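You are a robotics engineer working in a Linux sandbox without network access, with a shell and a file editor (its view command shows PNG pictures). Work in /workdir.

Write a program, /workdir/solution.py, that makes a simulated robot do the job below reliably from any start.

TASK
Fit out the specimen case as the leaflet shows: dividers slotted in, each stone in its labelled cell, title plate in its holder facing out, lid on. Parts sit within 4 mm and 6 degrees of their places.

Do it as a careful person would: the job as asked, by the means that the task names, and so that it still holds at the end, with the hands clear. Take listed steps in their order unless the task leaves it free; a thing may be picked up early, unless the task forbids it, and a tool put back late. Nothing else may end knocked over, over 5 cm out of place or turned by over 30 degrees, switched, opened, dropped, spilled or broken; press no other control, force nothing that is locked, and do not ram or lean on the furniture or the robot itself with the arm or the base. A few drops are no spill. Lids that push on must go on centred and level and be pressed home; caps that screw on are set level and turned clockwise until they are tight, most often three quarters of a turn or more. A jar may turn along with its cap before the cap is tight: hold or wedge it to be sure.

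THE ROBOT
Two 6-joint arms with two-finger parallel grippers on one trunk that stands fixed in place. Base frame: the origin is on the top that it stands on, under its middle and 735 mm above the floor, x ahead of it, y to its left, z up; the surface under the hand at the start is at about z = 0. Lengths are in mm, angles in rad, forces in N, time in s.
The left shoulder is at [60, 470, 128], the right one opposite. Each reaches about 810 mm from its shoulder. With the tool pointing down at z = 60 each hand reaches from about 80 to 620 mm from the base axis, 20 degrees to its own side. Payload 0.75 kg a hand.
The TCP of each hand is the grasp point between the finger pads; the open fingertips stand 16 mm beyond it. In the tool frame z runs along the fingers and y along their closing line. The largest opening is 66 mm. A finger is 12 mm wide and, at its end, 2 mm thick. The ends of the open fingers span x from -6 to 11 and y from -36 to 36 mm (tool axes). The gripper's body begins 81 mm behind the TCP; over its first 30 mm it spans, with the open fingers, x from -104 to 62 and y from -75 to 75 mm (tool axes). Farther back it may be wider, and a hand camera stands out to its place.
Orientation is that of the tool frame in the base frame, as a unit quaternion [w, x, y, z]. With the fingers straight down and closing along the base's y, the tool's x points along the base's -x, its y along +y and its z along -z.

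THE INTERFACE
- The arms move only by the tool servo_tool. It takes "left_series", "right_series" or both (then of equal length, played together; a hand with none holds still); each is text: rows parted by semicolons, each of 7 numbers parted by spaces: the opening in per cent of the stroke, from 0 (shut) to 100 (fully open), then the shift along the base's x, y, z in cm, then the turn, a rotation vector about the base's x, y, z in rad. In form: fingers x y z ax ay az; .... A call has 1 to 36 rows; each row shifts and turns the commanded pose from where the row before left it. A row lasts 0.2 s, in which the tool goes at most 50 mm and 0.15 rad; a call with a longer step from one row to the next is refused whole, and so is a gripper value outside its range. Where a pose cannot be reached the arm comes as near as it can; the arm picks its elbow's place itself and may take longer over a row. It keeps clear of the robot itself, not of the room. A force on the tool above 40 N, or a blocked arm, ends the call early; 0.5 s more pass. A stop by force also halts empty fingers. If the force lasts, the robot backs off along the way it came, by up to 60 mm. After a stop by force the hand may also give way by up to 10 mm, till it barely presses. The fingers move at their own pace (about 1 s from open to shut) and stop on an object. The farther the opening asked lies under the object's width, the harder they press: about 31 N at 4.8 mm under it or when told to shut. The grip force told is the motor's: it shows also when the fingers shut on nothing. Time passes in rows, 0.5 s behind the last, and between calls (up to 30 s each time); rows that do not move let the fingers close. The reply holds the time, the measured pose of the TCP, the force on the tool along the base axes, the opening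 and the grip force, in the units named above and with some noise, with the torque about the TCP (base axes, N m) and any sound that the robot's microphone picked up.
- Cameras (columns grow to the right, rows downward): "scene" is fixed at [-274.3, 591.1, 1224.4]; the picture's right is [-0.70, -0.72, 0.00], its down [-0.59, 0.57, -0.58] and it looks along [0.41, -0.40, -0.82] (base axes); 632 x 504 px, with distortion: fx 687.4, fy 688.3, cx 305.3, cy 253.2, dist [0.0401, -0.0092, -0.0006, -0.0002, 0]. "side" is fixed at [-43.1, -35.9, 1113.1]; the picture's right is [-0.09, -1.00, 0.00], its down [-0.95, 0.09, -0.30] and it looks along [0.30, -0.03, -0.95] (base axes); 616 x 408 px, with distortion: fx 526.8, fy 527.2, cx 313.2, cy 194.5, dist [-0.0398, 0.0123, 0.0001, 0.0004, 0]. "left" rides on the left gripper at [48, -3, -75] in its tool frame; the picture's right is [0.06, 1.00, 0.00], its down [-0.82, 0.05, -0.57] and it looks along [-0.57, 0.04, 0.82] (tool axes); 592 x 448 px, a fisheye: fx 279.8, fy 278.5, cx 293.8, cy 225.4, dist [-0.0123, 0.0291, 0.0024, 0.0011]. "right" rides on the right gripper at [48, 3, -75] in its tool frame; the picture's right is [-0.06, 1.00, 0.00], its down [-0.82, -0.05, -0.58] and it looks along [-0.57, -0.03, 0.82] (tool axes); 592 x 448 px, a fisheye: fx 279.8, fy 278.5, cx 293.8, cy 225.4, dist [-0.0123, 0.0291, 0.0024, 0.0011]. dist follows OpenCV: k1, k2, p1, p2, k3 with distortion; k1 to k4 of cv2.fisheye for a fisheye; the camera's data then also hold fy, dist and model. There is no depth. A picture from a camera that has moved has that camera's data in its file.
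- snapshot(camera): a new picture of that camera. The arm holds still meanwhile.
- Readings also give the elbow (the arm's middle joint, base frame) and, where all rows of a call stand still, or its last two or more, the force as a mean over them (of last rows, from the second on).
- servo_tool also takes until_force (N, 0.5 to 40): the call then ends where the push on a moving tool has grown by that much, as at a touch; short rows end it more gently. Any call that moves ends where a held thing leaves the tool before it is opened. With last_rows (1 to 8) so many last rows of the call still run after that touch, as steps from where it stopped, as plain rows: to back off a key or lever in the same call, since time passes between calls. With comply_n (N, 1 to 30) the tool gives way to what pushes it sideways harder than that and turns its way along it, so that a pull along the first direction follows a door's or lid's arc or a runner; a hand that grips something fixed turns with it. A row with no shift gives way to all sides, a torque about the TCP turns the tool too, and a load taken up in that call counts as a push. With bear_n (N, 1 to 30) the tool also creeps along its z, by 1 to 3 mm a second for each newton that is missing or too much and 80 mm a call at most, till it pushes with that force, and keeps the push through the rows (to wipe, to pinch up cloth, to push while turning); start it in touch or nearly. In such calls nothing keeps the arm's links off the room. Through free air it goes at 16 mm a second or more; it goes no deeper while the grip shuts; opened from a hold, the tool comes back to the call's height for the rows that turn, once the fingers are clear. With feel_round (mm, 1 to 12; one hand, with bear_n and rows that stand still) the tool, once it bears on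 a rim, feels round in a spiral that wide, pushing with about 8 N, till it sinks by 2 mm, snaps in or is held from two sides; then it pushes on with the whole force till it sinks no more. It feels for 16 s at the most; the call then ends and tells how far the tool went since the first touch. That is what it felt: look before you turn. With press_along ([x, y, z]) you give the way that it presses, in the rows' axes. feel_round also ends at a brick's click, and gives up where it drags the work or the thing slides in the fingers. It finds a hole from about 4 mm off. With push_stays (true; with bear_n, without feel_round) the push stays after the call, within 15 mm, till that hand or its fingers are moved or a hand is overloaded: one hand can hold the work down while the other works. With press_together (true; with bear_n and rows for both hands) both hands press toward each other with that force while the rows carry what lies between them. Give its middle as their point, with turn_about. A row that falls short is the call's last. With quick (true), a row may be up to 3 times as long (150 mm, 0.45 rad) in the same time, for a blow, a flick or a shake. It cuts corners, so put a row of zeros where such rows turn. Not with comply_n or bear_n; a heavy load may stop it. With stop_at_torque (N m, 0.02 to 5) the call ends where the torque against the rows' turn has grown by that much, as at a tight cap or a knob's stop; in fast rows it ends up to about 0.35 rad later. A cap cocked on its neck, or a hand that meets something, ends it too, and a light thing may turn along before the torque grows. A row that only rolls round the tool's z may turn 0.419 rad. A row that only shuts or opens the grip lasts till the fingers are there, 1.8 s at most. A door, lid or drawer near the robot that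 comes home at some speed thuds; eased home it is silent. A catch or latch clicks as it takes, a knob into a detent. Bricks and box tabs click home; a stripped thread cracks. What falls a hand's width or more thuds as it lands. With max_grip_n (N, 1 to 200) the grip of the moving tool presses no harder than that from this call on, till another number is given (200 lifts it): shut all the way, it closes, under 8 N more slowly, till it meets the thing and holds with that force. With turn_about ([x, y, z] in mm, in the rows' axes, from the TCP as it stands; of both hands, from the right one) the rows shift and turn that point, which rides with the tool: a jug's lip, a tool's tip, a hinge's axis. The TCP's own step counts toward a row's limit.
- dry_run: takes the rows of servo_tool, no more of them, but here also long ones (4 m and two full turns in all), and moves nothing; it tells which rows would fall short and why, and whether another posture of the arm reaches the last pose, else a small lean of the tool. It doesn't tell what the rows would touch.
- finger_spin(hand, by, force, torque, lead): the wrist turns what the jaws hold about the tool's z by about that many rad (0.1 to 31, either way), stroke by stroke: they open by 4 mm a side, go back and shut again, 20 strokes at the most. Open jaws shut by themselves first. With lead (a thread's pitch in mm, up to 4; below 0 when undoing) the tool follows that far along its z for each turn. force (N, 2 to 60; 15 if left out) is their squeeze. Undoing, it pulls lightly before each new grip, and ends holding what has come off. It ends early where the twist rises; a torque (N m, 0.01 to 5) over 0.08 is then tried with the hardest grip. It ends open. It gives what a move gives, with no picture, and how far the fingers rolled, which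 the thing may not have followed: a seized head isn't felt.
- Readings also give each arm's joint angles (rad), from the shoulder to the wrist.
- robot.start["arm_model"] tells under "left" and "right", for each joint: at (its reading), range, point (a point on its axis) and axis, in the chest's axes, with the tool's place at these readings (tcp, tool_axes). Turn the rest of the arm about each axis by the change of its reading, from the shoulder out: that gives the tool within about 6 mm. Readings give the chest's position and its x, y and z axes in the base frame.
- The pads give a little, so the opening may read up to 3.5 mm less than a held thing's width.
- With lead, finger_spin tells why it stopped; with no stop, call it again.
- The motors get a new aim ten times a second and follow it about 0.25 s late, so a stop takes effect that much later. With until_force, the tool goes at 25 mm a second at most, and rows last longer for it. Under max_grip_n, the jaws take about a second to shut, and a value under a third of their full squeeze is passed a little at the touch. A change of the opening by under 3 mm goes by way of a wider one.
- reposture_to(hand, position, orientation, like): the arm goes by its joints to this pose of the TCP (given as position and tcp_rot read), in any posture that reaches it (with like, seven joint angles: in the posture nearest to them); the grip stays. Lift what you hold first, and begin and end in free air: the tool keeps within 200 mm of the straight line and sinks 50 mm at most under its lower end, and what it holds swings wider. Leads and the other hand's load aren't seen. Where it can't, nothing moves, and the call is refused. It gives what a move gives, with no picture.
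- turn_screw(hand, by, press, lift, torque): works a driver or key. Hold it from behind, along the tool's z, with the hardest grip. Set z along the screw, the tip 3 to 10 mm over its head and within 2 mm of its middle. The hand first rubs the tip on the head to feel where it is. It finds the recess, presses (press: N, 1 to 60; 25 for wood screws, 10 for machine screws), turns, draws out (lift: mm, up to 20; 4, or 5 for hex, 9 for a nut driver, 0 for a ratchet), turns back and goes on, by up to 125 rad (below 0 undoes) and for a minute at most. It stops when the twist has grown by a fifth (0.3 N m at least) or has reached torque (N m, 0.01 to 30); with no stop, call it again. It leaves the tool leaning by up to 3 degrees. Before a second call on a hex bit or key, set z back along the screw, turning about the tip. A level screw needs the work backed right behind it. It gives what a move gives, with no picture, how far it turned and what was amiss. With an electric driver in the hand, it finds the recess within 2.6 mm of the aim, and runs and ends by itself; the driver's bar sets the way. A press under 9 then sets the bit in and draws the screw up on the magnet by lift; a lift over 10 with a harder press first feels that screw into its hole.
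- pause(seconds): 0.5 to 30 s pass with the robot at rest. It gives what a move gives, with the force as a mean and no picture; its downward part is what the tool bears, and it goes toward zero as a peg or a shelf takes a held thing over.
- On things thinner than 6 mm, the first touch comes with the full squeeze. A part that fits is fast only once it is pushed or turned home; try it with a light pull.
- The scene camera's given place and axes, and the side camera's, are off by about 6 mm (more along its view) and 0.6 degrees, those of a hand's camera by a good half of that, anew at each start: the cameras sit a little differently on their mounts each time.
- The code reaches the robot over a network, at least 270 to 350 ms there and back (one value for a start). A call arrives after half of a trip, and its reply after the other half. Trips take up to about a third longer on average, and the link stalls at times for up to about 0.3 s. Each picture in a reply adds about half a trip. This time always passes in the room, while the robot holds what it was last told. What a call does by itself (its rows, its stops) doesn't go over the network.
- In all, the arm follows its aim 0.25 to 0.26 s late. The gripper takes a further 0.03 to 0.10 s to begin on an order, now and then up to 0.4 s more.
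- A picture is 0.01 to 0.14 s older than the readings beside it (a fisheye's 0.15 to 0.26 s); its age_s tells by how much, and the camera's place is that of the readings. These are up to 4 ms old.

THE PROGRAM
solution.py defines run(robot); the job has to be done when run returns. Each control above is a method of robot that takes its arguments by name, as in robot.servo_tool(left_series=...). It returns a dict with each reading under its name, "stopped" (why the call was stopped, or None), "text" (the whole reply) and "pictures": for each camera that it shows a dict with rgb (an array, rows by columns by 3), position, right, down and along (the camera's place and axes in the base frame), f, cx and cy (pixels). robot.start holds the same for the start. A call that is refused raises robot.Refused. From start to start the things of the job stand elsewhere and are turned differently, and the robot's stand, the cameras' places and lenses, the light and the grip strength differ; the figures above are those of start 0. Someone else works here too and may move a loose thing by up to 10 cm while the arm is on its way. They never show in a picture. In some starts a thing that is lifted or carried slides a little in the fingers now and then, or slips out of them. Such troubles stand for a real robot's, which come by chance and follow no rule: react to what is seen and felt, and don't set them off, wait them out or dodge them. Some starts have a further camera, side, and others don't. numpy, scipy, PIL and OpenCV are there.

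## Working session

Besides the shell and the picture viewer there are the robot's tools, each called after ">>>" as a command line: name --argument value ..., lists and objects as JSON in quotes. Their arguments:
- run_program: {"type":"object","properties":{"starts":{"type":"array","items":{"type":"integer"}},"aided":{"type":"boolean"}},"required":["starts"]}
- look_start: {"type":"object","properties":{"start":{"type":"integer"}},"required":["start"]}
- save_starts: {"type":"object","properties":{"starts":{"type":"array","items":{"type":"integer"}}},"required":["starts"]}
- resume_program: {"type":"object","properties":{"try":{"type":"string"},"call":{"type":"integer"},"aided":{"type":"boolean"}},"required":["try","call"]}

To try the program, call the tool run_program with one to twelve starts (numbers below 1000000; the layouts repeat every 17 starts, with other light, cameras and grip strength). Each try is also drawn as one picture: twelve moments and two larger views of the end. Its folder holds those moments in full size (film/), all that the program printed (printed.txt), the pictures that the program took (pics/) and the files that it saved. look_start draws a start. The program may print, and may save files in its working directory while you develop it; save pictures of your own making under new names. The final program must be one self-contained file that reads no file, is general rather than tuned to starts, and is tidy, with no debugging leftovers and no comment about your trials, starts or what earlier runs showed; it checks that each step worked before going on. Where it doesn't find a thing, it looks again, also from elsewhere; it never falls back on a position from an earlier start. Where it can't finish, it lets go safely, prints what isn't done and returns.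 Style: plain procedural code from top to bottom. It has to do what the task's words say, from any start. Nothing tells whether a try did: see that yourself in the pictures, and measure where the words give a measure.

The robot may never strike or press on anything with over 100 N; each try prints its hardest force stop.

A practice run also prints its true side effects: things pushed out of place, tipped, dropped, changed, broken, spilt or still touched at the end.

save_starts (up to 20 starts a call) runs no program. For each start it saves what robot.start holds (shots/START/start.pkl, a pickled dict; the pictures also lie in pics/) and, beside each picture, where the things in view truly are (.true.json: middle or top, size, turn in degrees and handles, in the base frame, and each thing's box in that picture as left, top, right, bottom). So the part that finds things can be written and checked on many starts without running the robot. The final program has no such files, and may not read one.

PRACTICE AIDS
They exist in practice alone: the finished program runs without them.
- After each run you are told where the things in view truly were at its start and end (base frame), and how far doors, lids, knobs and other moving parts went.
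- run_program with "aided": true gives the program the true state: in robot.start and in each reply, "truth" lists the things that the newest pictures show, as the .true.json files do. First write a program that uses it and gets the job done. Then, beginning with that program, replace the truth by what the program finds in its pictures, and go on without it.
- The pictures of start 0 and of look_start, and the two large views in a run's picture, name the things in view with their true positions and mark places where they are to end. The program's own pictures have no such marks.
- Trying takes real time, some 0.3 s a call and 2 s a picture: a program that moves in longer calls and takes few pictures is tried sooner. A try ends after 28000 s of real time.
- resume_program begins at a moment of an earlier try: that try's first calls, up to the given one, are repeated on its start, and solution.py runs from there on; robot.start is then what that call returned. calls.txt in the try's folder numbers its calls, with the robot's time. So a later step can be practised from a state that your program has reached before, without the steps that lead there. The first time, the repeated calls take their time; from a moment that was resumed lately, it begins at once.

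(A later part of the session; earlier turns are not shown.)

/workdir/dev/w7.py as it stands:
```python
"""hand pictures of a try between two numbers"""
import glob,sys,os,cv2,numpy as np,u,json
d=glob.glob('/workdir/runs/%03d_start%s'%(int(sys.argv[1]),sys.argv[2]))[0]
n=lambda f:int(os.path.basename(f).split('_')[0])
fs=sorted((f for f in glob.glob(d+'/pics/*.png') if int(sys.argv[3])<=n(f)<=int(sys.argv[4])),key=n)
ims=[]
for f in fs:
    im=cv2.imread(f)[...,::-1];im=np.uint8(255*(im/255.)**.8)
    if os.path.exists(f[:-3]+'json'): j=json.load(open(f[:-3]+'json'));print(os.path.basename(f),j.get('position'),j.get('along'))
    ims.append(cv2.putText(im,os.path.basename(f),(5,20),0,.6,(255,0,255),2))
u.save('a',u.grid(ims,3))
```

View /workdir/v/a.png

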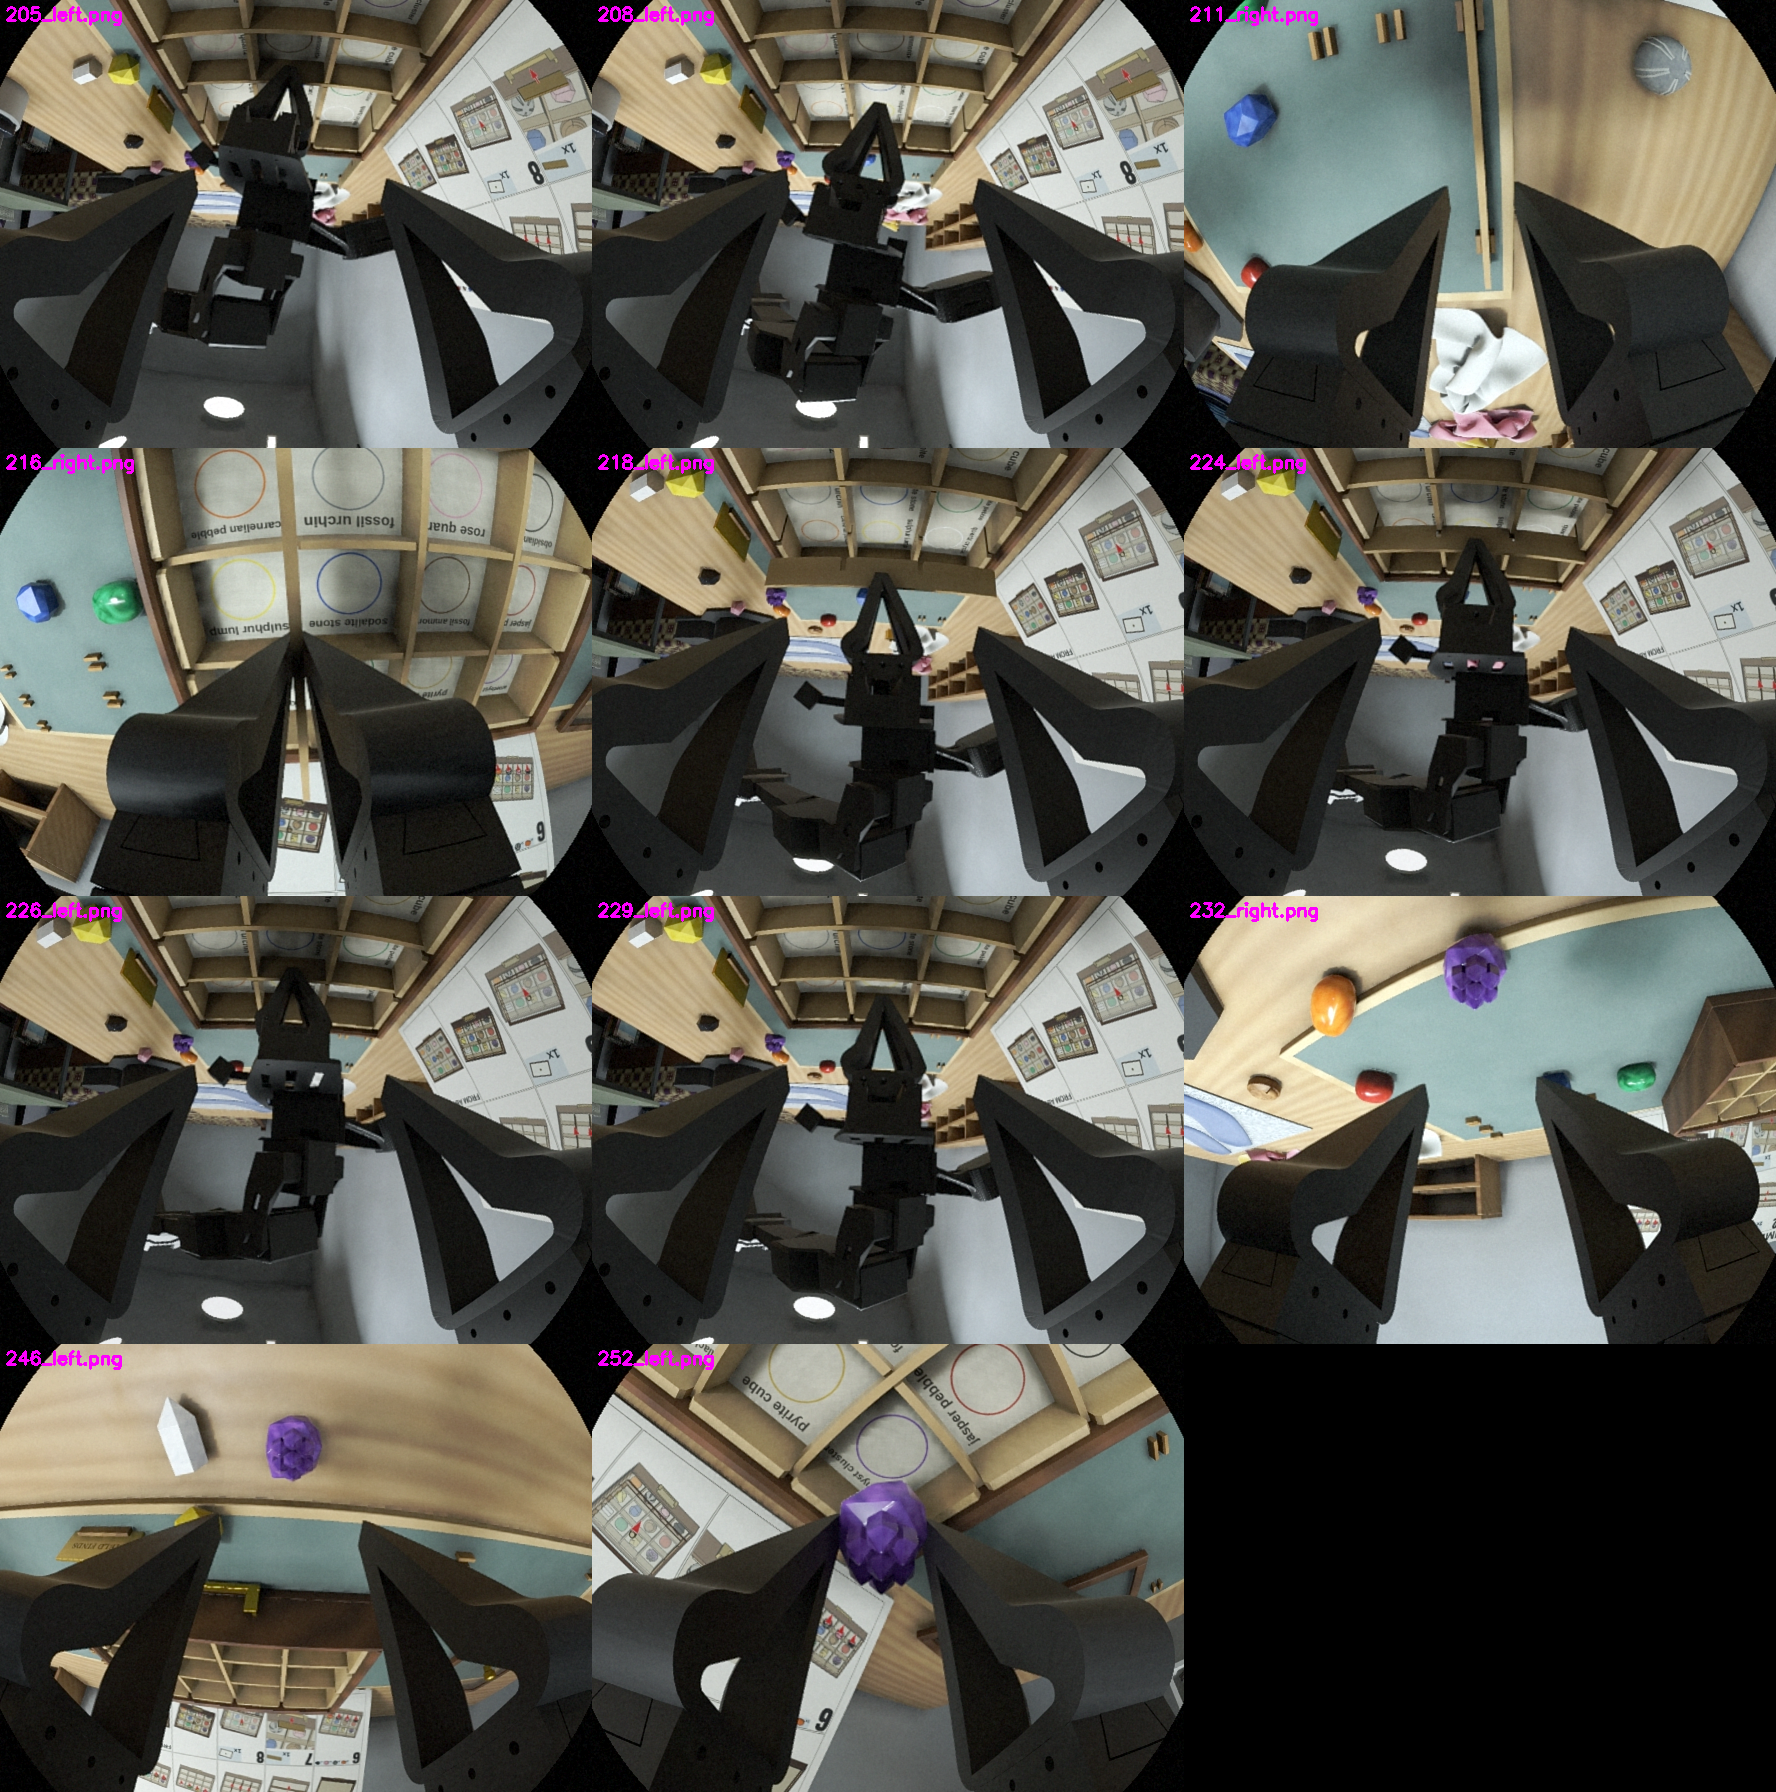

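```bash
cd /workdir/dev; python w7.py 027 221 260 300; cat ../parts/85_plan.py
```

```text
263_left.png [439.1, 85.0, 193.3] [0.5191, 0.1893, -0.8335]
265_right.png [450.5, -443.9, 139.9] [-0.2598, -0.8222, -0.5066]
271_right.png [408.3, -23.4, 146.8] [0.6225, 0.5846, -0.5203]
281_right.png [438.3, 17.5, 187.9] [-0.2297, -0.0242, -0.9729]
283_right.png [360.8, 34.1, 292.9] [-0.2227, -0.0948, -0.9702]
285_right.png [354.5, -60.6, 293.6] [-0.2305, 0.0274, -0.9727]
287_right.png [285.2, -3.6, 293.9] [-0.2366, 0.0259, -0.9712]
290_right.png [419.1, -14.9, 294.3] [-0.2352, -0.0242, -0.9717]
294_left.png [466.6, 5.2, 173.9] [-0.008, 0.4415, -0.8973]
296_left.png [406.3, 91.0, 167.2] [0.2317, -0.2946, -0.9271]
# --------------------------------------------------------------------------
# Choosing hands, grasps and ways to put things in
# --------------------------------------------------------------------------

FINGERTIPS = shift(-3, 0, -16)      # the TCP, seen from the middle of the fingertips
KNOB_WIDTH = 18.5
# The title plate is let go leaning out, so that a finger has room between it and the case.
PLATE_FOOT, PLATE_LEAN = np.array([-103.6, 0, 11]), np.radians(14)
PASSING_COST = 4.0


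def grasp_poses(places, bearings, tilts):
    """Tool poses with the fingertips at these places, turned about the plumb and tilted."""
    return shifts(places) @ turn('z', bearings) @ turn('y', tilts) @ POINTING_DOWN @ FINGERTIPS


def stone_grasps(name):
    """Grasps that reach below a stone's middle, best with that middle on the fingers' axis."""
    bearing, tilt, kind = grid(np.arange(24) * np.pi / 12, np.linspace(-0.63, 0.63, 7), range(4)).T
    up, short = np.array([(0, 0), (0, 0.7), (3, 0), (6, 0)])[kind.astype(int)].T
    height = up - 0.56 * half_size(name)[2]
    ahead = height * np.tan(tilt) * (1 - short)
    places = np.c_[ahead * np.cos(bearing), ahead * np.sin(bearing), height]
    holds = grasp_poses(places, bearing, tilt)
    widths = grip_widths(name, holds)
    shallow = up ** 2 / 5 + 10 * short + 15 * (height > 0)
    return holds, (widths - widths.min()) / 2.5 + 2 * np.abs(tilt) + shallow


def knob_grasps():
    bearing, tilt = grid(np.radians(range(0, 360, 15)), np.radians(range(-40, 41, 8))).T
    places = np.c_[-9 * np.sin(tilt) * np.cos(bearing), -9 * np.sin(tilt) * np.sin(bearing),
                   16 - 9 * np.cos(tilt)]
    return grasp_poses(places, bearing, tilt), 3 * np.abs(tilt)


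def strip_grasps(name, roll=0.0):
    """Grasps from above on a strip that has rolled this far about its length."""
    half_length, _, half_height = np.abs(turn('x', roll)[:3, :3]) @ half_size(name)
    if name == 'title plate':
        offsets, depth = (-22, 0, 22), 7
    else:
        shares = np.array([-0.87, -0.65, -0.46, -0.24, 0, 0.24, 0.46, 0.65, 0.87])
        offsets, depth = shares * half_length, 16
    if half_height < 8:
        # It lies flat: the fingertips reach down beside it as far as there is room.
        along, bearing, tilt, up = grid(offsets[1:-1], (0, np.pi), np.radians(range(-30, 31, 15)),
                                        np.arange(0, 8, 1.2)).T
        heights, shallow = up - 4 - half_height + 5 * np.abs(np.sin(tilt)), 1.2 * up
    else:
        along, bearing, tilt, up = grid(offsets, (0, np.pi), np.radians(range(-40, 41, 10)),
                                        (0, 0.25)).T
        heights, shallow = half_height - min(depth, 2 * half_height - 3) * (1 - up), 6 * up
    holds = turn('x', -roll) @ grasp_poses(np.c_[along, 0 * along, heights], bearing, tilt)
    return holds, 2 * np.abs(along) / half_length + 2 * np.abs(tilt) + shallow


def grasps(name, pose):
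    """The TCP's poses on a thing that lies like this, in the thing's frame, and their costs."""
    if name in STRIPS:
        return strip_grasps(name, roll_of(pose))
    return stone_grasps(name) if name in STONES else knob_grasps()


def grip_widths(name, holds):
    """How wide a thing is along the closing line of each grasp."""
    across = holds[..., :3, 1]
    if name in STONES:
        steps = np.rint(np.arctan2(-across[..., 0], across[..., 1]) * 24 / np.pi)
        return things[name]['widths'][steps.astype(int) % 24]
    return 2 * np.abs(across) @ half_size(name) if name in STRIPS else KNOB_WIDTH * length(across)


def seat(name):
    """Where a thing belongs, in the frame of the case."""
    if name in STONES:
        cell, height = CELLS[list(STONES).index(name)], STONES[name][0][2]
        return shift(*cell + (0, 0, height / 2))
    if name in LONG_DIVIDERS:
        return shift(PITCH * (0.5 - LONG_DIVIDERS.index(name)), 0, 13) @ turn('z', np.pi / 2)
    if name in SHORT_DIVIDERS:
        return shift(0, PITCH * (1 - SHORT_DIVIDERS.index(name)), 13)
    if name == 'lid':
        return shift(z=RIM_HEIGHT)
    return shift(-104.7, 0, 13.5) @ turn('z', -np.pi / 2)


def releases(name):
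    """The poses, in the frame of the case, at which a thing may be let go, and their costs."""
    if name in STONES:
        drop, bearing = grid((1, 4, 7, 10, 13, 16), np.arange(16) * np.pi / 8).T
        poses = np.array([shift(z=up) for up in drop]) @ seat(name) @ turn('z', bearing)
        return poses, drop ** 2 / 20
    if name == 'title plate':
        leaning = shift(*PLATE_FOOT) @ turn('z', -np.pi / 2) @ turn('x', PLATE_LEAN) @ shift(z=15.5)
        return leaning[None], np.zeros(1)
    return np.array([seat(name), seat(name) @ HALF_TURN]), np.zeros(2)


def awkwardness(hand, tools, opening, name):
    """For each pose of the TCP, how hard it is to come down to; infinite where that can't be."""
    flat = tools.reshape(-1, 4, 4)
    joints = joints_for(hand, flat)
    margin = np.minimum(joint_margin(joints), joint_margin(joints_for(hand, shift(z=65) @ flat)))
    balls = hand_balls(opening)
    balls[balls[:, 3] > 0, 3] += 4
    cost = np.full(len(flat), np.inf)
    reachable = np.flatnonzero(margin > 0.02)
    for first in range(0, len(reachable), 200):
        some = reachable[first:first + 200]
        room = clearance(hand, joints[some], balls, [name], floor=0 if name in STRIPS else -2,
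                         other_arm=False)
        strain = 0.2 / (margin[some] + 0.05) + 3 / (np.abs(room) + 0.7)
        cost[some] = np.where(room > 0.3, strain, np.inf)
        cost[some] += 12 * np.exp(-np.abs(drum_gaps(hand, joints[some], balls).min(axis=0)) / 9)
    return (cost + 0.1 * np.abs(joints[:, 5] - arms[hand]['joints'][5])).reshape(tools.shape[:-2])


def release_costs(hand, name, holds):
    """For each grasp and each way to let the thing go, the cost."""
    poses, costs = releases(name)
    tools = things['case']['pose'] @ poses @ holds[:, None]
    opening = np.median(grip_widths(name, holds)) + (3 if name == 'title plate' else 5)
    return awkwardness(hand, tools, opening, name) + costs


def cheapest(costs, count):
    """Indices of the lowest finite costs."""
    return np.argsort(costs)[:min(count, np.isfinite(costs).sum())]


def meeting(name, giver, given, given_costs, direct=True):
    """The best way to pass a strip from hand to hand: cost, both grasps, and its pose meanwhile.

    Unless the way has to be direct, the taker may be one that has to pass the strip back.
    """
    taker = OTHER[giver]
    taken, taken_costs = strip_grasps(name)
    if direct:
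        taken_costs = taken_costs + release_costs(taker, name, taken).min(axis=1)
    giving, taking = cheapest(given_costs, 50), cheapest(taken_costs, 120)
    if not len(giving) or not len(taking):
        return None
    given, taken = given[giving], taken[taking]
    balls = hand_balls(grip_widths(name, given).max() + 20)
    givers = np.array([apply(tool, balls[:, :3]) for tool in given])
    apart = np.array([ball_distance(givers, balls[:, 3], apply(tool, balls[:, :3]), balls[:, 3])
                      for tool in taken]).T
    pairs = np.where(apart > 14, 10 / np.maximum(apart, 1), np.inf)
    pairs += given_costs[giving, None] + taken_costs[taking]
    first, second = np.unravel_index(cheapest(pairs.ravel(), 1500), pairs.shape)
    x, y, z, bearing = grid((230, 300, 370), (-70, 0, 70), (130, 190),
                            np.radians(range(0, 360, 20))).T
    level = shifts(zip(x, y, z)) @ turn('z', bearing)
    ways = []
    attitudes = np.radians([(0, 0), (45, 0), (-45, 0), (90, 0), (-90, 0), (0, 90), (0, -90)])
    for roll, pitch in attitudes:
        poses = level @ turn('x', roll) @ turn('y', pitch)
        margins = [joint_margin(joints_for(hand, poses[:, None] @ holds))
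                   for hand, holds in ((giver, given), (taker, taken))]
        strain = [np.where(margin > 0.12, 0.2 / (np.abs(margin) + 0.05), np.inf)
                  for margin in margins]
        cost = strain[0][:, first] + strain[1][:, second] + pairs[first, second]
        cost += abs(roll) + abs(pitch)
        ways += [(cost[place, pair], given[first[pair]], taken[second[pair]], poses[place])
                 for place, pair in zip(*np.unravel_index(cheapest(cost.ravel(), 120), cost.shape))]
    for way in sorted(ways, key=lambda way: way[0]):
        _, giver_hold, taker_hold, pose = way
        joints = {giver: joints_for(giver, pose @ giver_hold),
                  taker: joints_for(taker, pose @ taker_hold)}
        (mine, radii), (theirs, _) = (arm_balls(hand, joints[hand], balls) for hand in HANDS)
        loaded = hand_balls(0, carried_points(name, inverse(giver_hold)))
        if (ball_distance(mine, radii, theirs[0], radii)[0] > 14
                and clearance(giver, joints[giver], loaded, [name], other_arm=False)[0] > 25
                and clearance(taker, joints[taker], balls, [name], other_arm=False)[0] > 25):
            return way
    return None


def choose_grasp(name, hands):
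    """The hand that is to pick a thing up, its grasp, its opening, and whether it passes it on."""
    holds, costs = grasps(name, things[name]['pose'])
    tools, widths = things[name]['pose'] @ holds, grip_widths(name, holds)
    for failed in failed_grasps:
        unlike = length(((tools - failed)[:, :3] * [60, 60, 60, 1]).reshape(-1, 12))
        costs = costs + 5 * np.exp(-(unlike / 25) ** 2)
    options = []
    for opening in sorted({widths.min() + 20, widths.min() + 9, widths.max() + 9}, reverse=True):
        tight = np.where(opening - widths > 8.9, np.abs(opening - widths - 20) / 11, np.inf)
        picks = {hand: costs + tight + awkwardness(hand, tools, opening, name) for hand in hands}
        for hand, pick in picks.items():
            if len(usable := cheapest(pick, 32 if name in STONES else 200)):
                total = pick[usable] + release_costs(hand, name, holds[usable]).min(axis=1)
                options.append((total.min(), hand, holds[usable[total.argmin()]], opening, False))
        for hand, pick in picks.items():
            if min((option[0] for option in options), default=0) <= pick.min() + PASSING_COST:
                continue
            if name in STRIPS and (way := meeting(name, hand, holds, pick)):
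                options.append((way[0] + PASSING_COST, hand, way[1], opening, True))
            else:
                detour = PASSING_COST + (4 if name in STONES and name not in set_down else 20)
                options.append((pick.min() + detour, hand, holds[pick.argmin()], opening, True))
    options = [option for option in options if np.isfinite(option[0])]
    print('   options', [(round(float(o[0]), 1), o[1], round(o[3]), o[4]) for o in options])
    if not options:
        raise Trouble(f'no hand can get hold of the {name}')
    return min(options, key=lambda option: option[0])[1:]


def choose_nudge(name, way):
    """The hand, grasp and opening with which to shift a stone in its cell; None if none fits."""
    holds, costs = stone_grasps(name)
    widths, pose, options = grip_widths(name, holds), things[name]['pose'], []
    # The fingertips have to get down to the stone's flanks; a dome or a prism sheds them sooner.
    highest = {'fossil urchin': -4, 'quartz crystal': -2}.get(name, 4.6)
    spare = highest - (holds @ inverse(FINGERTIPS))[:, 2, 3]
    for hand, up, step in itertools.product(HANDS, (0, 3, 6), np.unique(np.ceil(widths / 2))):
        some, opening = (np.ceil(widths / 2) == step) & (spare >= up), 2 * step + 5
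        raised = shift(z=up) @ holds[some]
        total = costs[some] + 2 * up + sum(awkwardness(hand, place @ raised, opening, name)
                                           for place in (pose, shift(*way) @ pose))
        options += [(total[best], hand, raised[best], opening) for best in cheapest(total, 1)]
    print('   nudge', *[(o[1], round(o[0], 1), o[3], (o[2] @ inverse(FINGERTIPS))[2, 3].round(1)) for o in sorted(options, key=lambda o: o[0])[:1]])
    return min(options, key=lambda option: option[0])[1:] if options else None


def free_spot(hand, name):
    """A pose on the table or the mat at which a hand can leave a thing, best for the other hand."""
    hold, opening = inverse(arms[hand]['in_hand']), arms[hand]['grip'] + 22
    lie = min(turn('x', np.arange(4) * np.pi / 2), key=lambda lie: (lie @ hold)[2, 2])
    x, y, bearing = grid(range(110, 520, 15), range(-420, 421, 20), np.arange(12) * np.pi / 6).T
    poses = shifts(zip(x, y)) @ turn('z', bearing) @ lie
    outline = half_size(name) * grid(np.linspace(-1, 1, 7), (-1, 1), (-1, 1))
    points = outline @ poses[:, :3, :3].transpose(0, 2, 1) + poses[:, None, :3, 3]
    levels = support_height(points)
    taken = covered(points, set(things) - {name, 'mat'}, 26, rests).any(axis=1)
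    poses[:, 2, 3] = levels[:, 0] - apply(lie, carried_points(name, np.eye(4)))[:, 2].min()
    distance = np.hypot(x - 200, y + 45 * SIDE[hand])
    poses = poses[cheapest(np.where(taken | (np.ptp(levels, axis=1) > 0), np.inf, distance), 200)]
    poses = np.vstack([shift(z=drop) @ poses for drop in (1, 6)])
    cost = awkwardness(hand, poses @ hold, opening, name) + poses[:, 2, 3] / 3
    if not len(usable := cheapest(cost, 30)):
        raise Trouble(f'there is no room to put the {name} down')
    holds, costs = grasps(name, lie)
    fetching = awkwardness(OTHER[hand], poses[usable, None] @ holds[cheapest(costs, 120)][::3],
                           opening, name)
    return poses[usable[np.argmin(cost[usable] + fetching.min(axis=1).clip(max=30))]]
```

View /workdir/v/a.png

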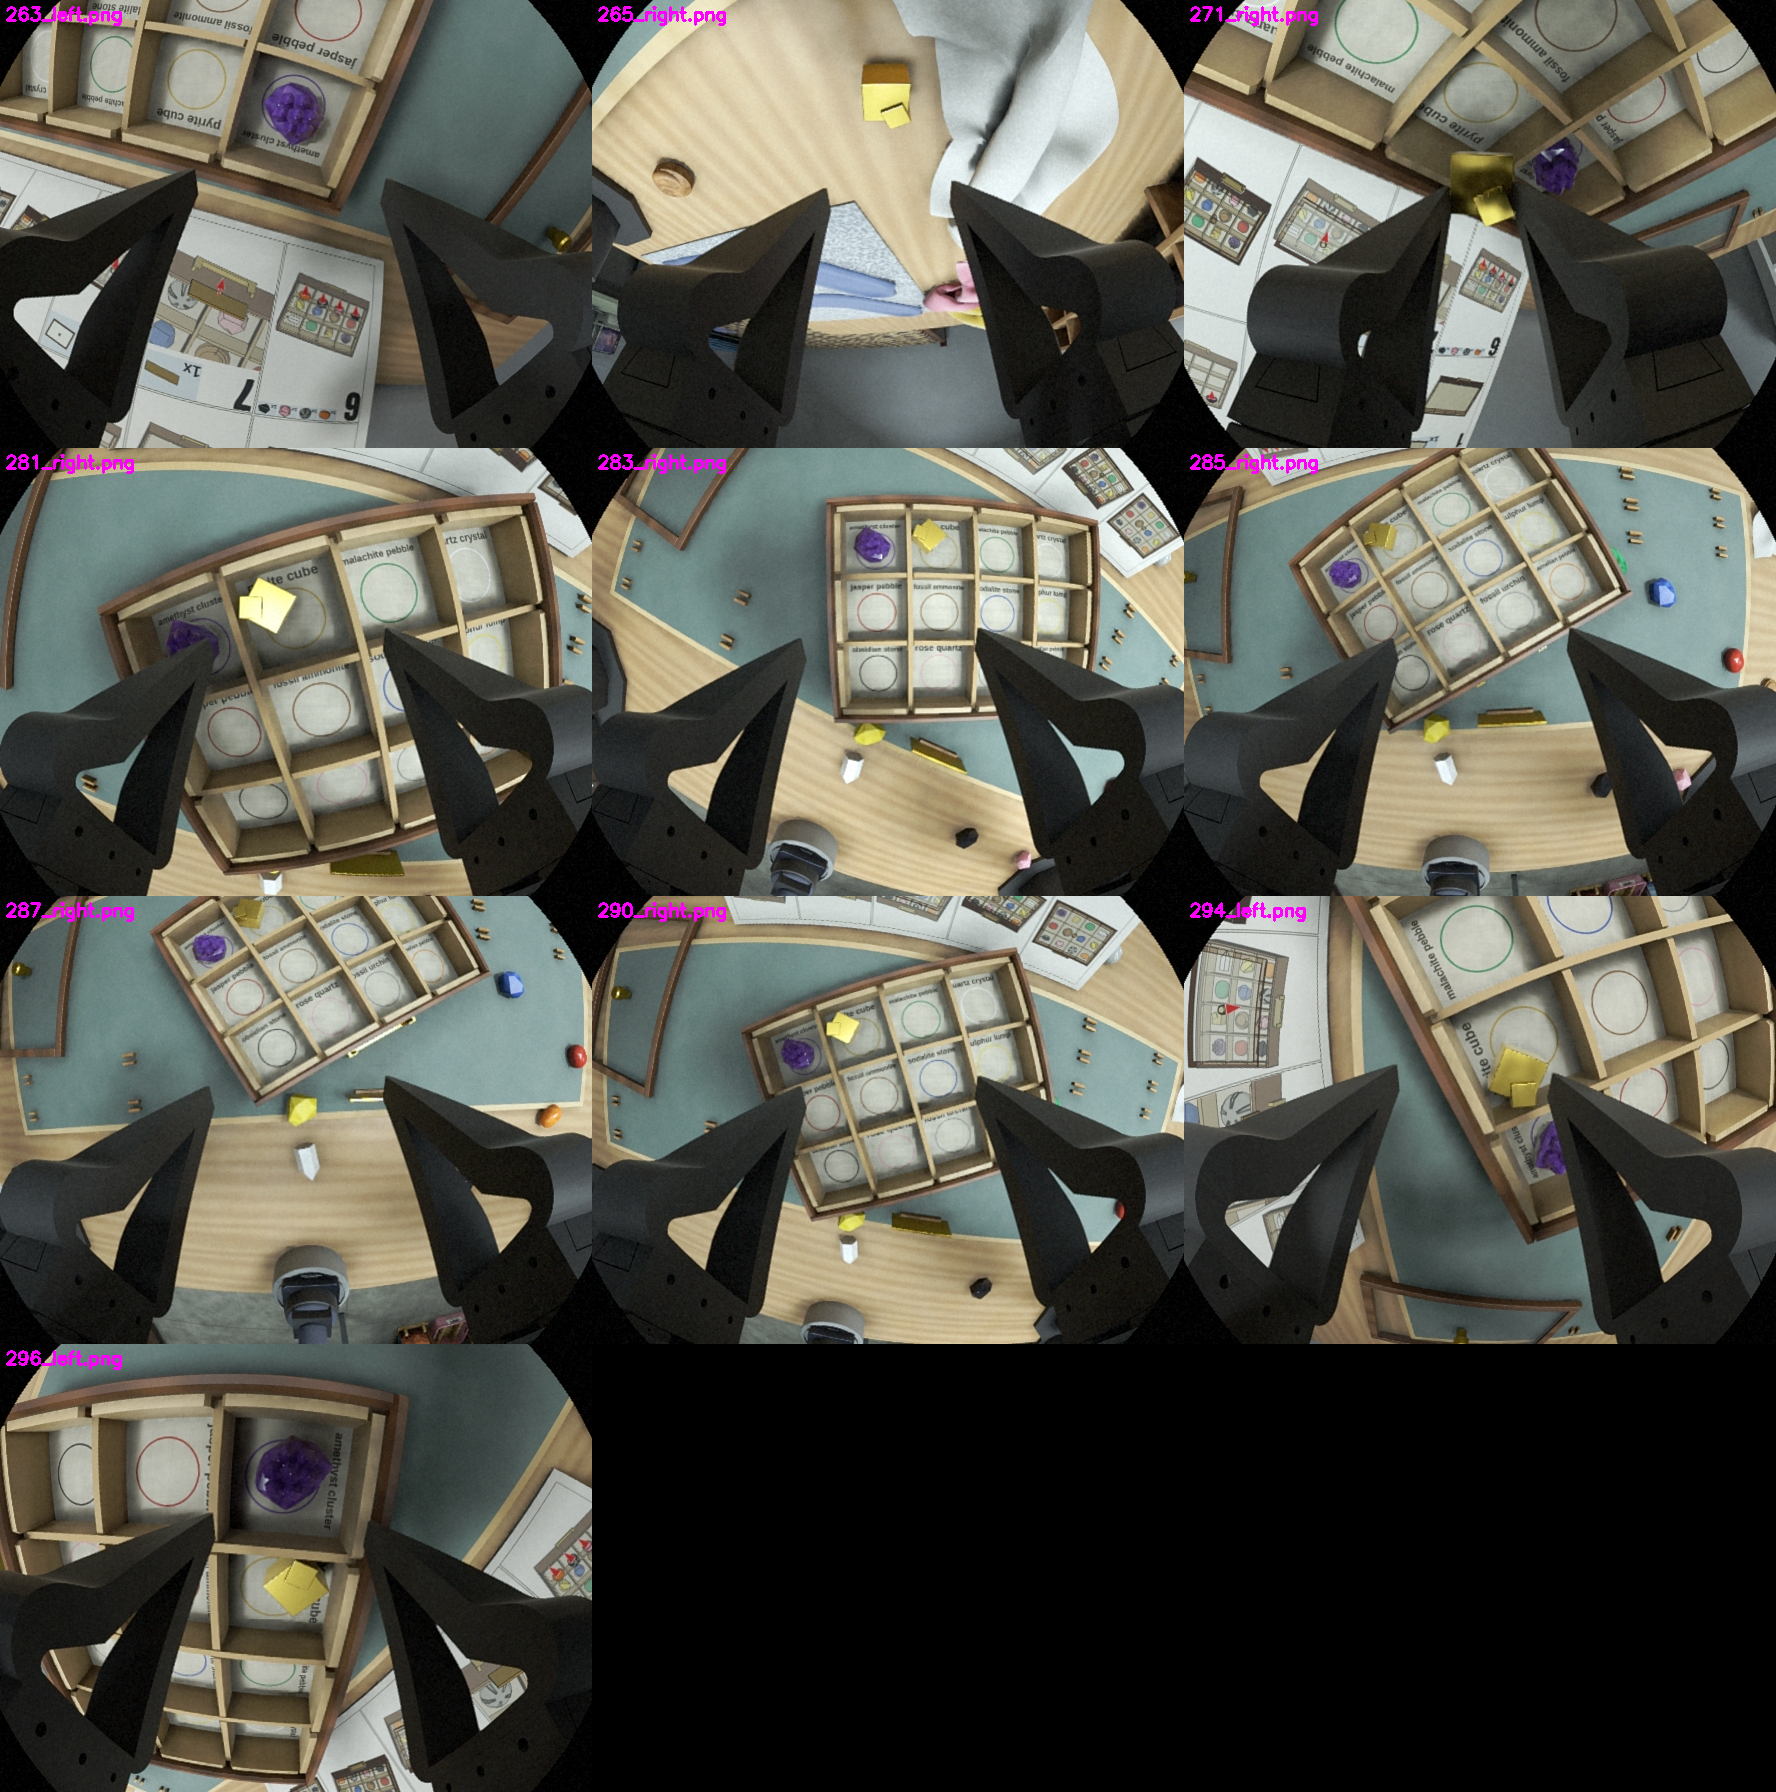

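```bash
cd /workdir/dev; ls ../runs/027_start229/pics/*.png | sed 's/.*\///' | sort -n | tail -32 | tr '\n' ' '; tail -75 ../runs/027_start229/calls.txt | awk '{printf "%s %s %s | ", $1,$2,substr($4,1,4)}'; cat ../parts/80_locate.py
```

```text
550_left.png 557_right.png 559_right.png 560_left.png 566_right.png 568_right.png 570_right.png 572_right.png 574_right.png 576_right.png 578_right.png 580_right.png 582_right.png 585_right.png 587_right.png 589_right.png 591_right.png 593_right.png 595_right.png 597_right.png 599_right.png 601_right.png 603_right.png 605_right.png 607_right.png 609_right.png 611_right.png 613_right.png 615_right.png 617_left.png 625_left.png 637_right.png 510 1286.3 serv | 511 1288.6 serv | 512 1293.7 serv | 513 1299.1 serv | 514 1299.4 snap | 515 1301.9 serv | 516 1302.1 snap | 517 1310.2 serv | 518 1310.5 snap | 519 1313.3 serv | 520 1313.6 snap | 521 1316.8 serv | 522 1317.0 snap | 523 1320.2 serv | 524 1320.5 snap | 525 1327.7 serv | 526 1328.0 snap | 527 1330.5 serv | 528 1330.8 snap | 529 1333.2 serv | 530 1333.5 snap | 531 1336.0 serv | 532 1336.3 snap | 533 1338.7 serv | 534 1339.0 snap | 535 1341.6 serv | 536 1341.9 snap | 537 1344.4 serv | 538 1344.6 snap | 539 1347.1 serv | 540 1347.4 snap | 541 1349.8 serv | 542 1350.1 snap | 543 1352.5 serv | 544 1352.8 snap | 545 1355.3 serv | 546 1355.5 snap | 547 1358.0 serv | 548 1358.2 snap | 549 1360.7 serv | 550 1361.0 snap | 551 1363.6 serv | 552 1363.9 snap | 553 1366.4 serv | 554 1366.6 snap | 555 1369.1 serv | 556 1369.3 snap | 557 1371.8 serv | 558 1372.1 snap | 559 1374.5 serv | 560 1374.8 snap | 561 1377.2 serv | 562 1377.5 snap | 563 1382.0 serv | 564 1382.3 snap | 565 1385.0 serv | 566 1386.6 serv | 567 1388.2 serv | 568 1389.8 serv | 569 1391.8 serv | 570 1394.8 serv | 571 1399.9 serv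 | 572 1400.2 snap | 573 1402.6 serv | 574 1404.2 serv | 575 1405.8 serv | 576 1407.4 serv | 577 1411.8 serv | 578 1416.0 serv | 579 1418.0 serv | 580 1420.5 serv | 581 1425.2 serv | 582 1427.8 serv | 583 1428.1 snap | 584 1435.8 serv | # --------------------------------------------------------------------------
# Knowing where everything is
# --------------------------------------------------------------------------

LONG_DIVIDERS = ('first long divider', 'second long divider')
SHORT_DIVIDERS = ('first short divider', 'second short divider', 'third short divider')
DIVIDERS = LONG_DIVIDERS + SHORT_DIVIDERS
STRIPS = (*DIVIDERS, 'title plate')
FURNITURE = ('leaflet', 'shelf')
SHAPES = {'case': CASE, 'mat': MAT, 'leaflet': LEAFLET, 'shelf': SHELF, 'lid': LID,
          **dict.fromkeys(LONG_DIVIDERS, LONG_DIVIDER),
          **dict.fromkeys(SHORT_DIVIDERS, SHORT_DIVIDER), 'title plate': PLATE}
HALF_TURN = turn('z', np.pi)


def note(name, pose):
    """Enter where a part is; what sits in the case goes along with it."""
    things.setdefault(name, {'shape': SHAPES[name]})['pose'] = pose
    doubted.discard(name)
    for thing in things.values():
        if name == 'case' and 'seat' in thing:
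            thing['pose'] = pose @ thing['seat']


def shape_of(name):
    return SHAPES.get(name) or things[name]['shape']


def half_size(name):
    return shape_of(name)['boxes'][0, 3:]


def foot_depth(name):
    """How far a thing reaches down from its frame."""
    return (shape_of(name)['boxes'][:, 5] - shape_of(name)['boxes'][:, 2]).max()


def roll_of(pose):
    """How far a strip has rolled about its length from standing upright."""
    return np.arctan2(pose[2, 1], pose[2, 2])


def note_rest(name):
    """Enter the blocks between which a strip stands."""
    half_length, _, half_height = half_size(name)
    spans = [(-26, 26)] if name == 'title plate' else [
        (side * (half_length - 35), side * (half_length - 15)) for side in (-1, 1)]
    rests.append((things[name]['pose'] @ shift(z=-half_height),
                  np.array([box(span, (-14, 14), (0, 9.8)) for span in spans])))


def same_way(name, pose):
    """A pose, turned so that the part's ends have not changed places since it was last seen."""
    return pose @ HALF_TURN if pose[:3, 0] @ things[name]['pose'][:3, 0] < 0 else pose


def search_level(name, shots, middle=TABLE_MIDDLE, size=TABLE_SIZE):
    """The best pose for a part that stands level on the mat or on the table, and its quality."""
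    shape = SHAPES[name]
    avoid = [other for other, thing in things.items() if other not in (name, *doubted)
             and (other != 'mat' or name == 'leaflet') and 'seat' not in thing]
    skip = [other for other in things if other not in avoid]
    spread = (3, 12, 0.5, 0.1, 1, 1) if name == 'leaflet' else (3, 2, 0.3, 0.1, 0.1, 1)
    best = np.eye(4), 0.0
    for level in [0] if name in ('mat', 'leaflet') else [MAT_TOP, 0]:
        poses = search(shape, shift(z=level + foot_depth(name)), shots, middle, size, avoid)
        if name in things:
            poses = [same_way(name, pose) for pose in poses]
        if name == 'leaflet':
            # The search goes by its lower edge, which leaves open how far along that it stands.
            poses = [pose @ shift(y=along) for pose in poses[:5] for along in range(-100, 101, 25)]
        best = max(best, *(fit(shape, pose, best_views(shots, shape, pose, 4), spread, skip)
                           for pose in poses), key=lambda found: found[1])
        print('   find', name, round(best[1], 2), best[0][:3, 3].round(), round(np.degrees(heading(best[0]))))
        if best[1] > 0.68:
            break
    return best


def likelihood(name, pose, shots):
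    """How well (0 to 1) a part could lie like this, and show in the pictures."""
    part = SHAPES[name]['boxes'][0]
    points = apply(pose, part[:3] + part[3:] * grid((-1, -0.5, 0, 0.5, 1), (-1, 1), (-1, 1)))
    if covered(points, filter(is_known, FURNITURE), 15).mean() > 0.3:
        return 0.0
    above = (points[:, 2] - support_height(points)).min()
    shown = np.mean([in_view(shot, points) for shot in shots])
    return (np.interp(above, (-6, -2, 3, 45, 55), (0, 1, 1, 0.85, 0)) * min(0.4 + shown, 1)
            * (0.9 if pose[2, 2] < -0.7 else 1))


def search_fallen(name, shots, middle=TABLE_MIDDLE, size=TABLE_SIZE):
    """The best pose for a part that may lie any way up or across other things, and its quality."""
    shape, avoid = SHAPES[name], list(filter(is_known, FURNITURE))
    shots = [without(shot, filter(is_known, things)) for shot in shots]
    lies = [shift(z=level) @ turn('x', roll) for level in (12, 24, 38, 52, 64)
            for roll in ((0, np.pi / 2) if name in STRIPS else [0])]
    poses = [pose for lie in lies for pose in search(shape, lie, shots, middle, size, avoid)[:4]]
    spread = np.array([6, 5, 5, 15 if name in STRIPS else 5, 5, 5])
    for scale, keep, rolls in ((1, 10, (0, -0.7, 0.7)), (0.7, 5, (0, np.pi)), (0.3, 1, ())):
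        found = []
        for pose in poses:
            views = best_views(shots, shape, pose, 4)
            pose, quality = fit(shape, pose, views, spread * scale, things)
            found.append((pose, quality * likelihood(name, pose, views)))
        found = sorted(found, key=lambda fitted: -fitted[1])[:keep]
        poses = [pose @ turn('x', roll * (name in STRIPS)) for pose, _ in found for roll in rolls]
    print('   fallen', name, round(found[0][1], 2), found[0][0][:3, 3].round(), np.degrees([heading(found[0][0]), roll_of(found[0][0]), found[0][0][2, 0]]).round())
    return found[0]


def find_part(name, shots, *region):
    """Enter a part if the pictures show it; one that has been handled may lie any way up."""
    pose, quality = search_level(name, shots, *region)
    found = quality > (0.55 if name == 'leaflet' else 0.45)
    if name in things and name in (*STRIPS, 'lid'):
        # The edges of the case are easily taken for those of a part beside it.
        at_case = covered(apply(pose, SHAPES[name]['edges'][:, :3]), ['case'], 20)
        found = quality > 0.56 and at_case.mean() < 0.5
        fallen, fallen_quality = search_fallen(name, shots, *region)
        if fallen_quality > max(0.42, found * quality):
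            pose, found = same_way(name, fallen), True
    if found:
        note(name, pose)


def find(name, shots, *region):
    if name not in STONES:
        return find_part(name, shots, *region)
    find_stones([name], shots, *region)
    for shot in shots:
        if name in doubted and (outline := outline_in_case(name, shot)):
            note_stone(name, outline)


def is_known(name):
    return name in things and name not in doubted


def find_again(name):
    """Look round the place where a thing was last seen, then over the whole table."""
    if name in things:
        middle, shots = np.r_[things[name]['pose'][:2, 3], 25], []
        for aside in ((0, 60, 0), (0, -60, 0), (-70, 0, 0), (60, 0, 0)):
            with contextlib.suppress(Trouble):
                spot = middle + aside
                shots.append(look(nearest_hand(middle), spot, spot + (-40, 0, 270), things))
        if shots:
            find(name, shots, middle[:2], (480, 480))
    for height in (300, 350):
        if not is_known(name):
            find(name, [shot for hand in free_hands() for shot in survey(hand, height)])
    if not is_known(name):
        raise Lost(f'the {name} is nowhere to be seen')


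def refit(name, pose, shots, spread, slides=(0,)):
    """Fit a part where it is thought to be, unless it shows clearly better farther off."""
    near = fit(SHAPES[name], pose, shots, spread, [name])
    far = max((fit(SHAPES[name], pose @ shift(along), shots, np.multiply(spread, 2.5), [name])
               for along in slides), key=lambda found: found[1])
    return far if far[1] > near[1] + 0.04 else near


def sight_stone(name, outline, shot):
    """Enter a stone from a close picture, more exactly than its outline alone tells."""
    note_stone(name, outline)
    pose = things[name]['pose']
    if name == 'quartz crystal':
        starts = [pose @ way @ shift(along) for way in (np.eye(4), HALF_TURN) for along in (0, 5)]
        pose, quality = max((fit(CRYSTAL, start, [shot], (3, 1.5, 0.3, 0.1, 0.1, 6), [name], 800)
                             for start in starts), key=lambda found: found[1])
        print('   crystal', round(quality, 2))
        if quality > 0.5:
            widths = widths_of(apply(pose, CRYSTAL['edges'][:, :3])) + 1
            return note_stone(name, outline | {'middle': pose[:3, 3], 'widths': widths})
    if lies_in_case(name):
        note_stone(name, outline | cut_out(name, shot))


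def lies_in_case(name):
    return support_height(things[name]['pose'][None, :3, 3])[0] == CARD_HEIGHT


def confirm(name, shot):
    """Make a thing's place exact from a close picture, in which it has to show where expected."""
    pose = things[name]['pose']
    if name in STONES and lies_in_case(name):
        if outline := outline_in_case(name, shot):
            return sight_stone(name, outline, shot)
    elif name in STONES:
        outline = stone_outline(shot, pose[:3, 3])
        print('   confirm', name, outline and round(mismatch(name, outline), 1))
        if outline and mismatch(name, outline) < 7:
            return sight_stone(name, outline, shot)
    else:
        spread = np.r_[2 * length(pose[:2, :3].T), 0.7 * np.abs(pose[2, :3])]
        if name == 'case':
            pose = shift(*pose[:2, 3], CARD_HEIGHT) @ turn('z', heading(pose))
            spread = 2, 2, 1, 0.2, 0.2, 0.7
        pose, quality = fit(SHAPES[name], pose, [shot], spread, [name])
        print('   confirm', name, round(quality, 2), (gap(things[name]['pose'], pose) * [1, 1, 1, 57, 57, 57]).round(1))
        # The lid's frame hides most of the case's edges from the hand that holds it.
        if quality > (0.33 if arms[shot['hand']]['held'] == 'lid' else 0.45):
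            return note(name, pose)
    doubted.add(name)
    raise Trouble(f'the {name} is not where it was')


def find_surroundings(shots):
    """Enter the mat, and the shelf and the leaflet that stand beyond it."""
    for height in (350, 300, None):
        unseen = things.pop('unseen')
        find_part('mat', shots)
        if is_known('mat'):
            find_part('leaflet', shots, things['mat']['pose'][:2, 3] + (240, 0), (160, 800))
        if is_known('leaflet') or height is None:
            break
        things['unseen'] = unseen
        shots = shots + [shot for hand in HANDS for shot in survey(hand, height)]
    if not is_known('mat'):
        things['unseen'] = unseen
        raise Trouble('the mat was not found')
    mat = things['mat']['pose'] @ turn('z', np.pi * (things['mat']['pose'][0, 0] < 0))
    note('shelf', mat)
    if not is_known('leaflet'):
        # The hands then keep off a wider leaflet that stands right at the edge of the mat.
        wider = make_shape(LEAFLET['boxes'] * (1, 1, 1, 1, 1.3, 1), screens=[])
        things['unseen'] = {'pose': mat @ shift(165, 0, -MAT_TOP), 'shape': wider}


def explore():
    """Look over the table, learn the arms' errors and find the things of the job."""
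    # Until it has been seen, the space beyond the hands counts as taken.
    things['unseen'] = {'pose': np.eye(4), 'shape': make_shape(
        [box((495, 700), (-260, 260), (0, 310)), box((600, 850), (-260, -900), (0, 150))],
        screens=[])}
    shots, card_shots, card = calibrate()
    learn_white(card_shots, card)
    note('case', card @ shift(-RING_OFFSET))
    find_surroundings(shots)
    for name in ('lid', *STRIPS):
        find_part(name, shots)
    for name in filter(is_known, STRIPS):
        note_rest(name)
    find_stones(list(STONES), shots + card_shots)
```

View /workdir/runs/027_start229/film.png

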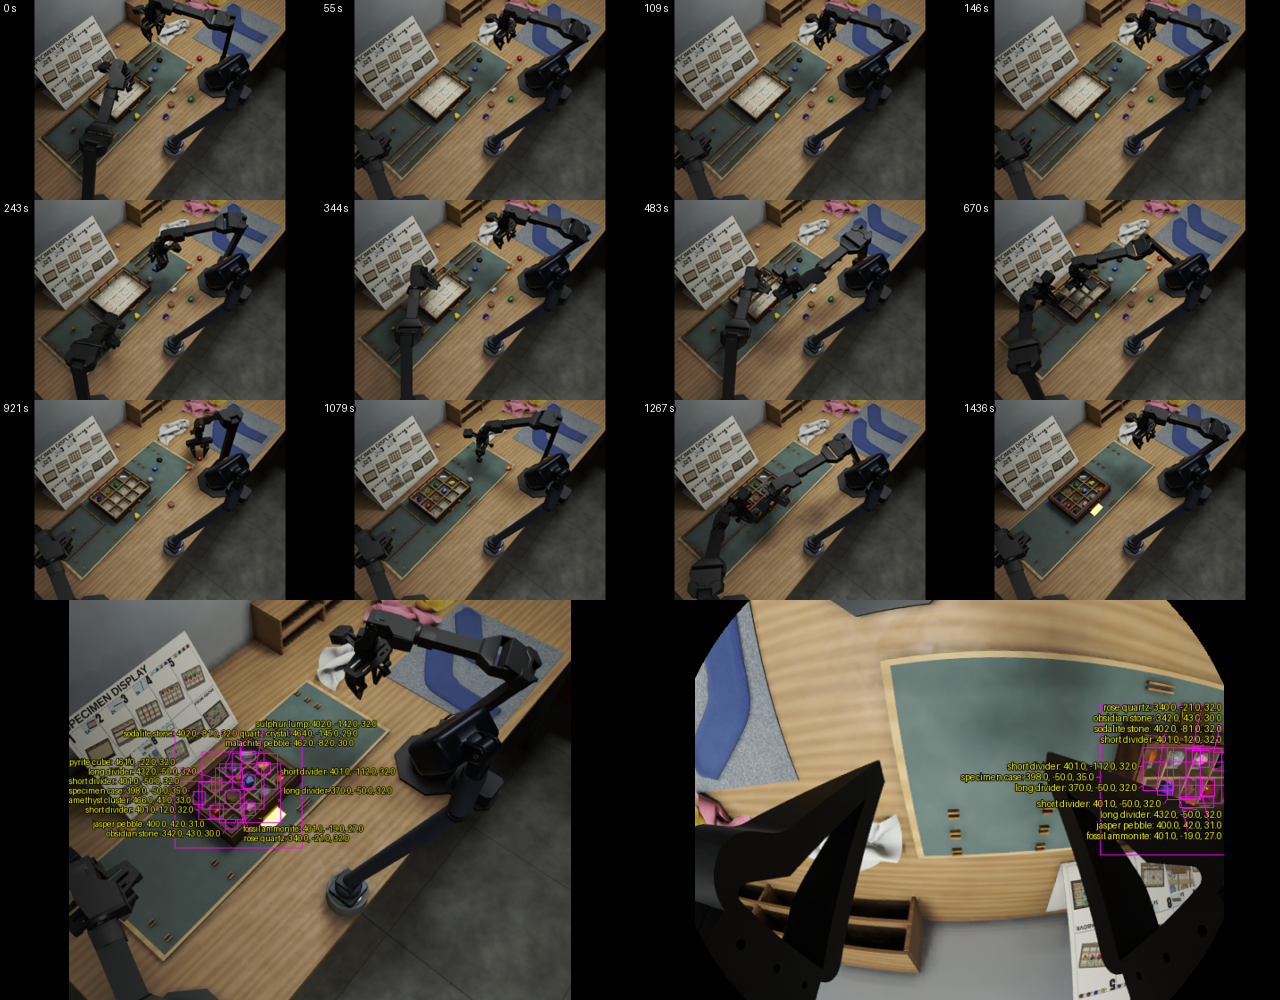

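```bash
cd /workdir/dev; ls ../runs/027_start229/pics/*.png | sed 's/.*\///' | sort -n | tail -40 | head -12| tr '\n' ' '; python w7.py 027 229 535 574; sed -n 488,516p ../runs/027_start229/calls.txt | awk '{printf "%s %s %s | ", $1,$2,substr($4,1,4)}'
```

```text
510_right.png 521_right.png 524_right.png 531_right.png 537_right.png 539_right.png 541_right.png 548_right.png 550_left.png 557_right.png 559_right.png 560_left.png 537_right.png [307.9, -137.2, 185.6] [0.5942, -0.0724, -0.801]
539_right.png [126.2, -119.6, 126.7] [0.9674, -0.0045, -0.253]
541_right.png [236.2, -167.0, 163.9] [0.0942, 0.5679, -0.8177]
548_right.png [259.0, -87.2, 184.1] [0.2835, 0.5758, -0.7668]
550_left.png [296.1, 169.3, 191.7] [0.0599, -0.9931, -0.1008]
557_right.png [255.7, -72.4, 164.6] [0.3024, 0.4523, -0.839]
559_right.png [259.5, -82.1, 142.7] [0.2934, 0.5469, -0.7841]
560_left.png [297.5, 171.5, 187.3] [0.0648, -0.9922, -0.1066]
566_right.png [199.7, -14.8, 148.8] [0.8795, -0.2568, -0.4009]
568_right.png [199.1, -16.1, 152.6] [0.8796, -0.2532, -0.4028]
570_right.png [237.7, 14.5, 298.9] [-0.1592, 0.066, -0.985]
572_right.png [238.4, -105.5, 297.2] [-0.1666, 0.0645, -0.984]
574_right.png [175.8, -68.7, 297.9] [-0.1665, -0.0488, -0.9848]
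488 1238.8 snap | 489 1244.5 serv | 490 1244.8 snap | 491 1247.6 serv | 492 1249.2 serv | 493 1250.8 serv | 494 1252.8 serv | 495 1255.8 serv | 496 1258.4 serv | 497 1258.7 snap | 498 1264.4 serv | 499 1264.7 snap | 500 1267.1 serv | 501 1269.3 serv | 502 1270.9 serv | 503 1272.5 serv | 504 1274.1 serv | 505 1274.4 snap | 506 1281.0 serv | 507 1281.3 snap | 508 1281.7 snap | 509 1283.8 serv | 510 1286.3 serv | 511 1288.6 serv | 512 1293.7 serv | 513 1299.1 serv | 514 1299.4 snap | 515 1301.9 serv | 516 1302.1 snap | 
```

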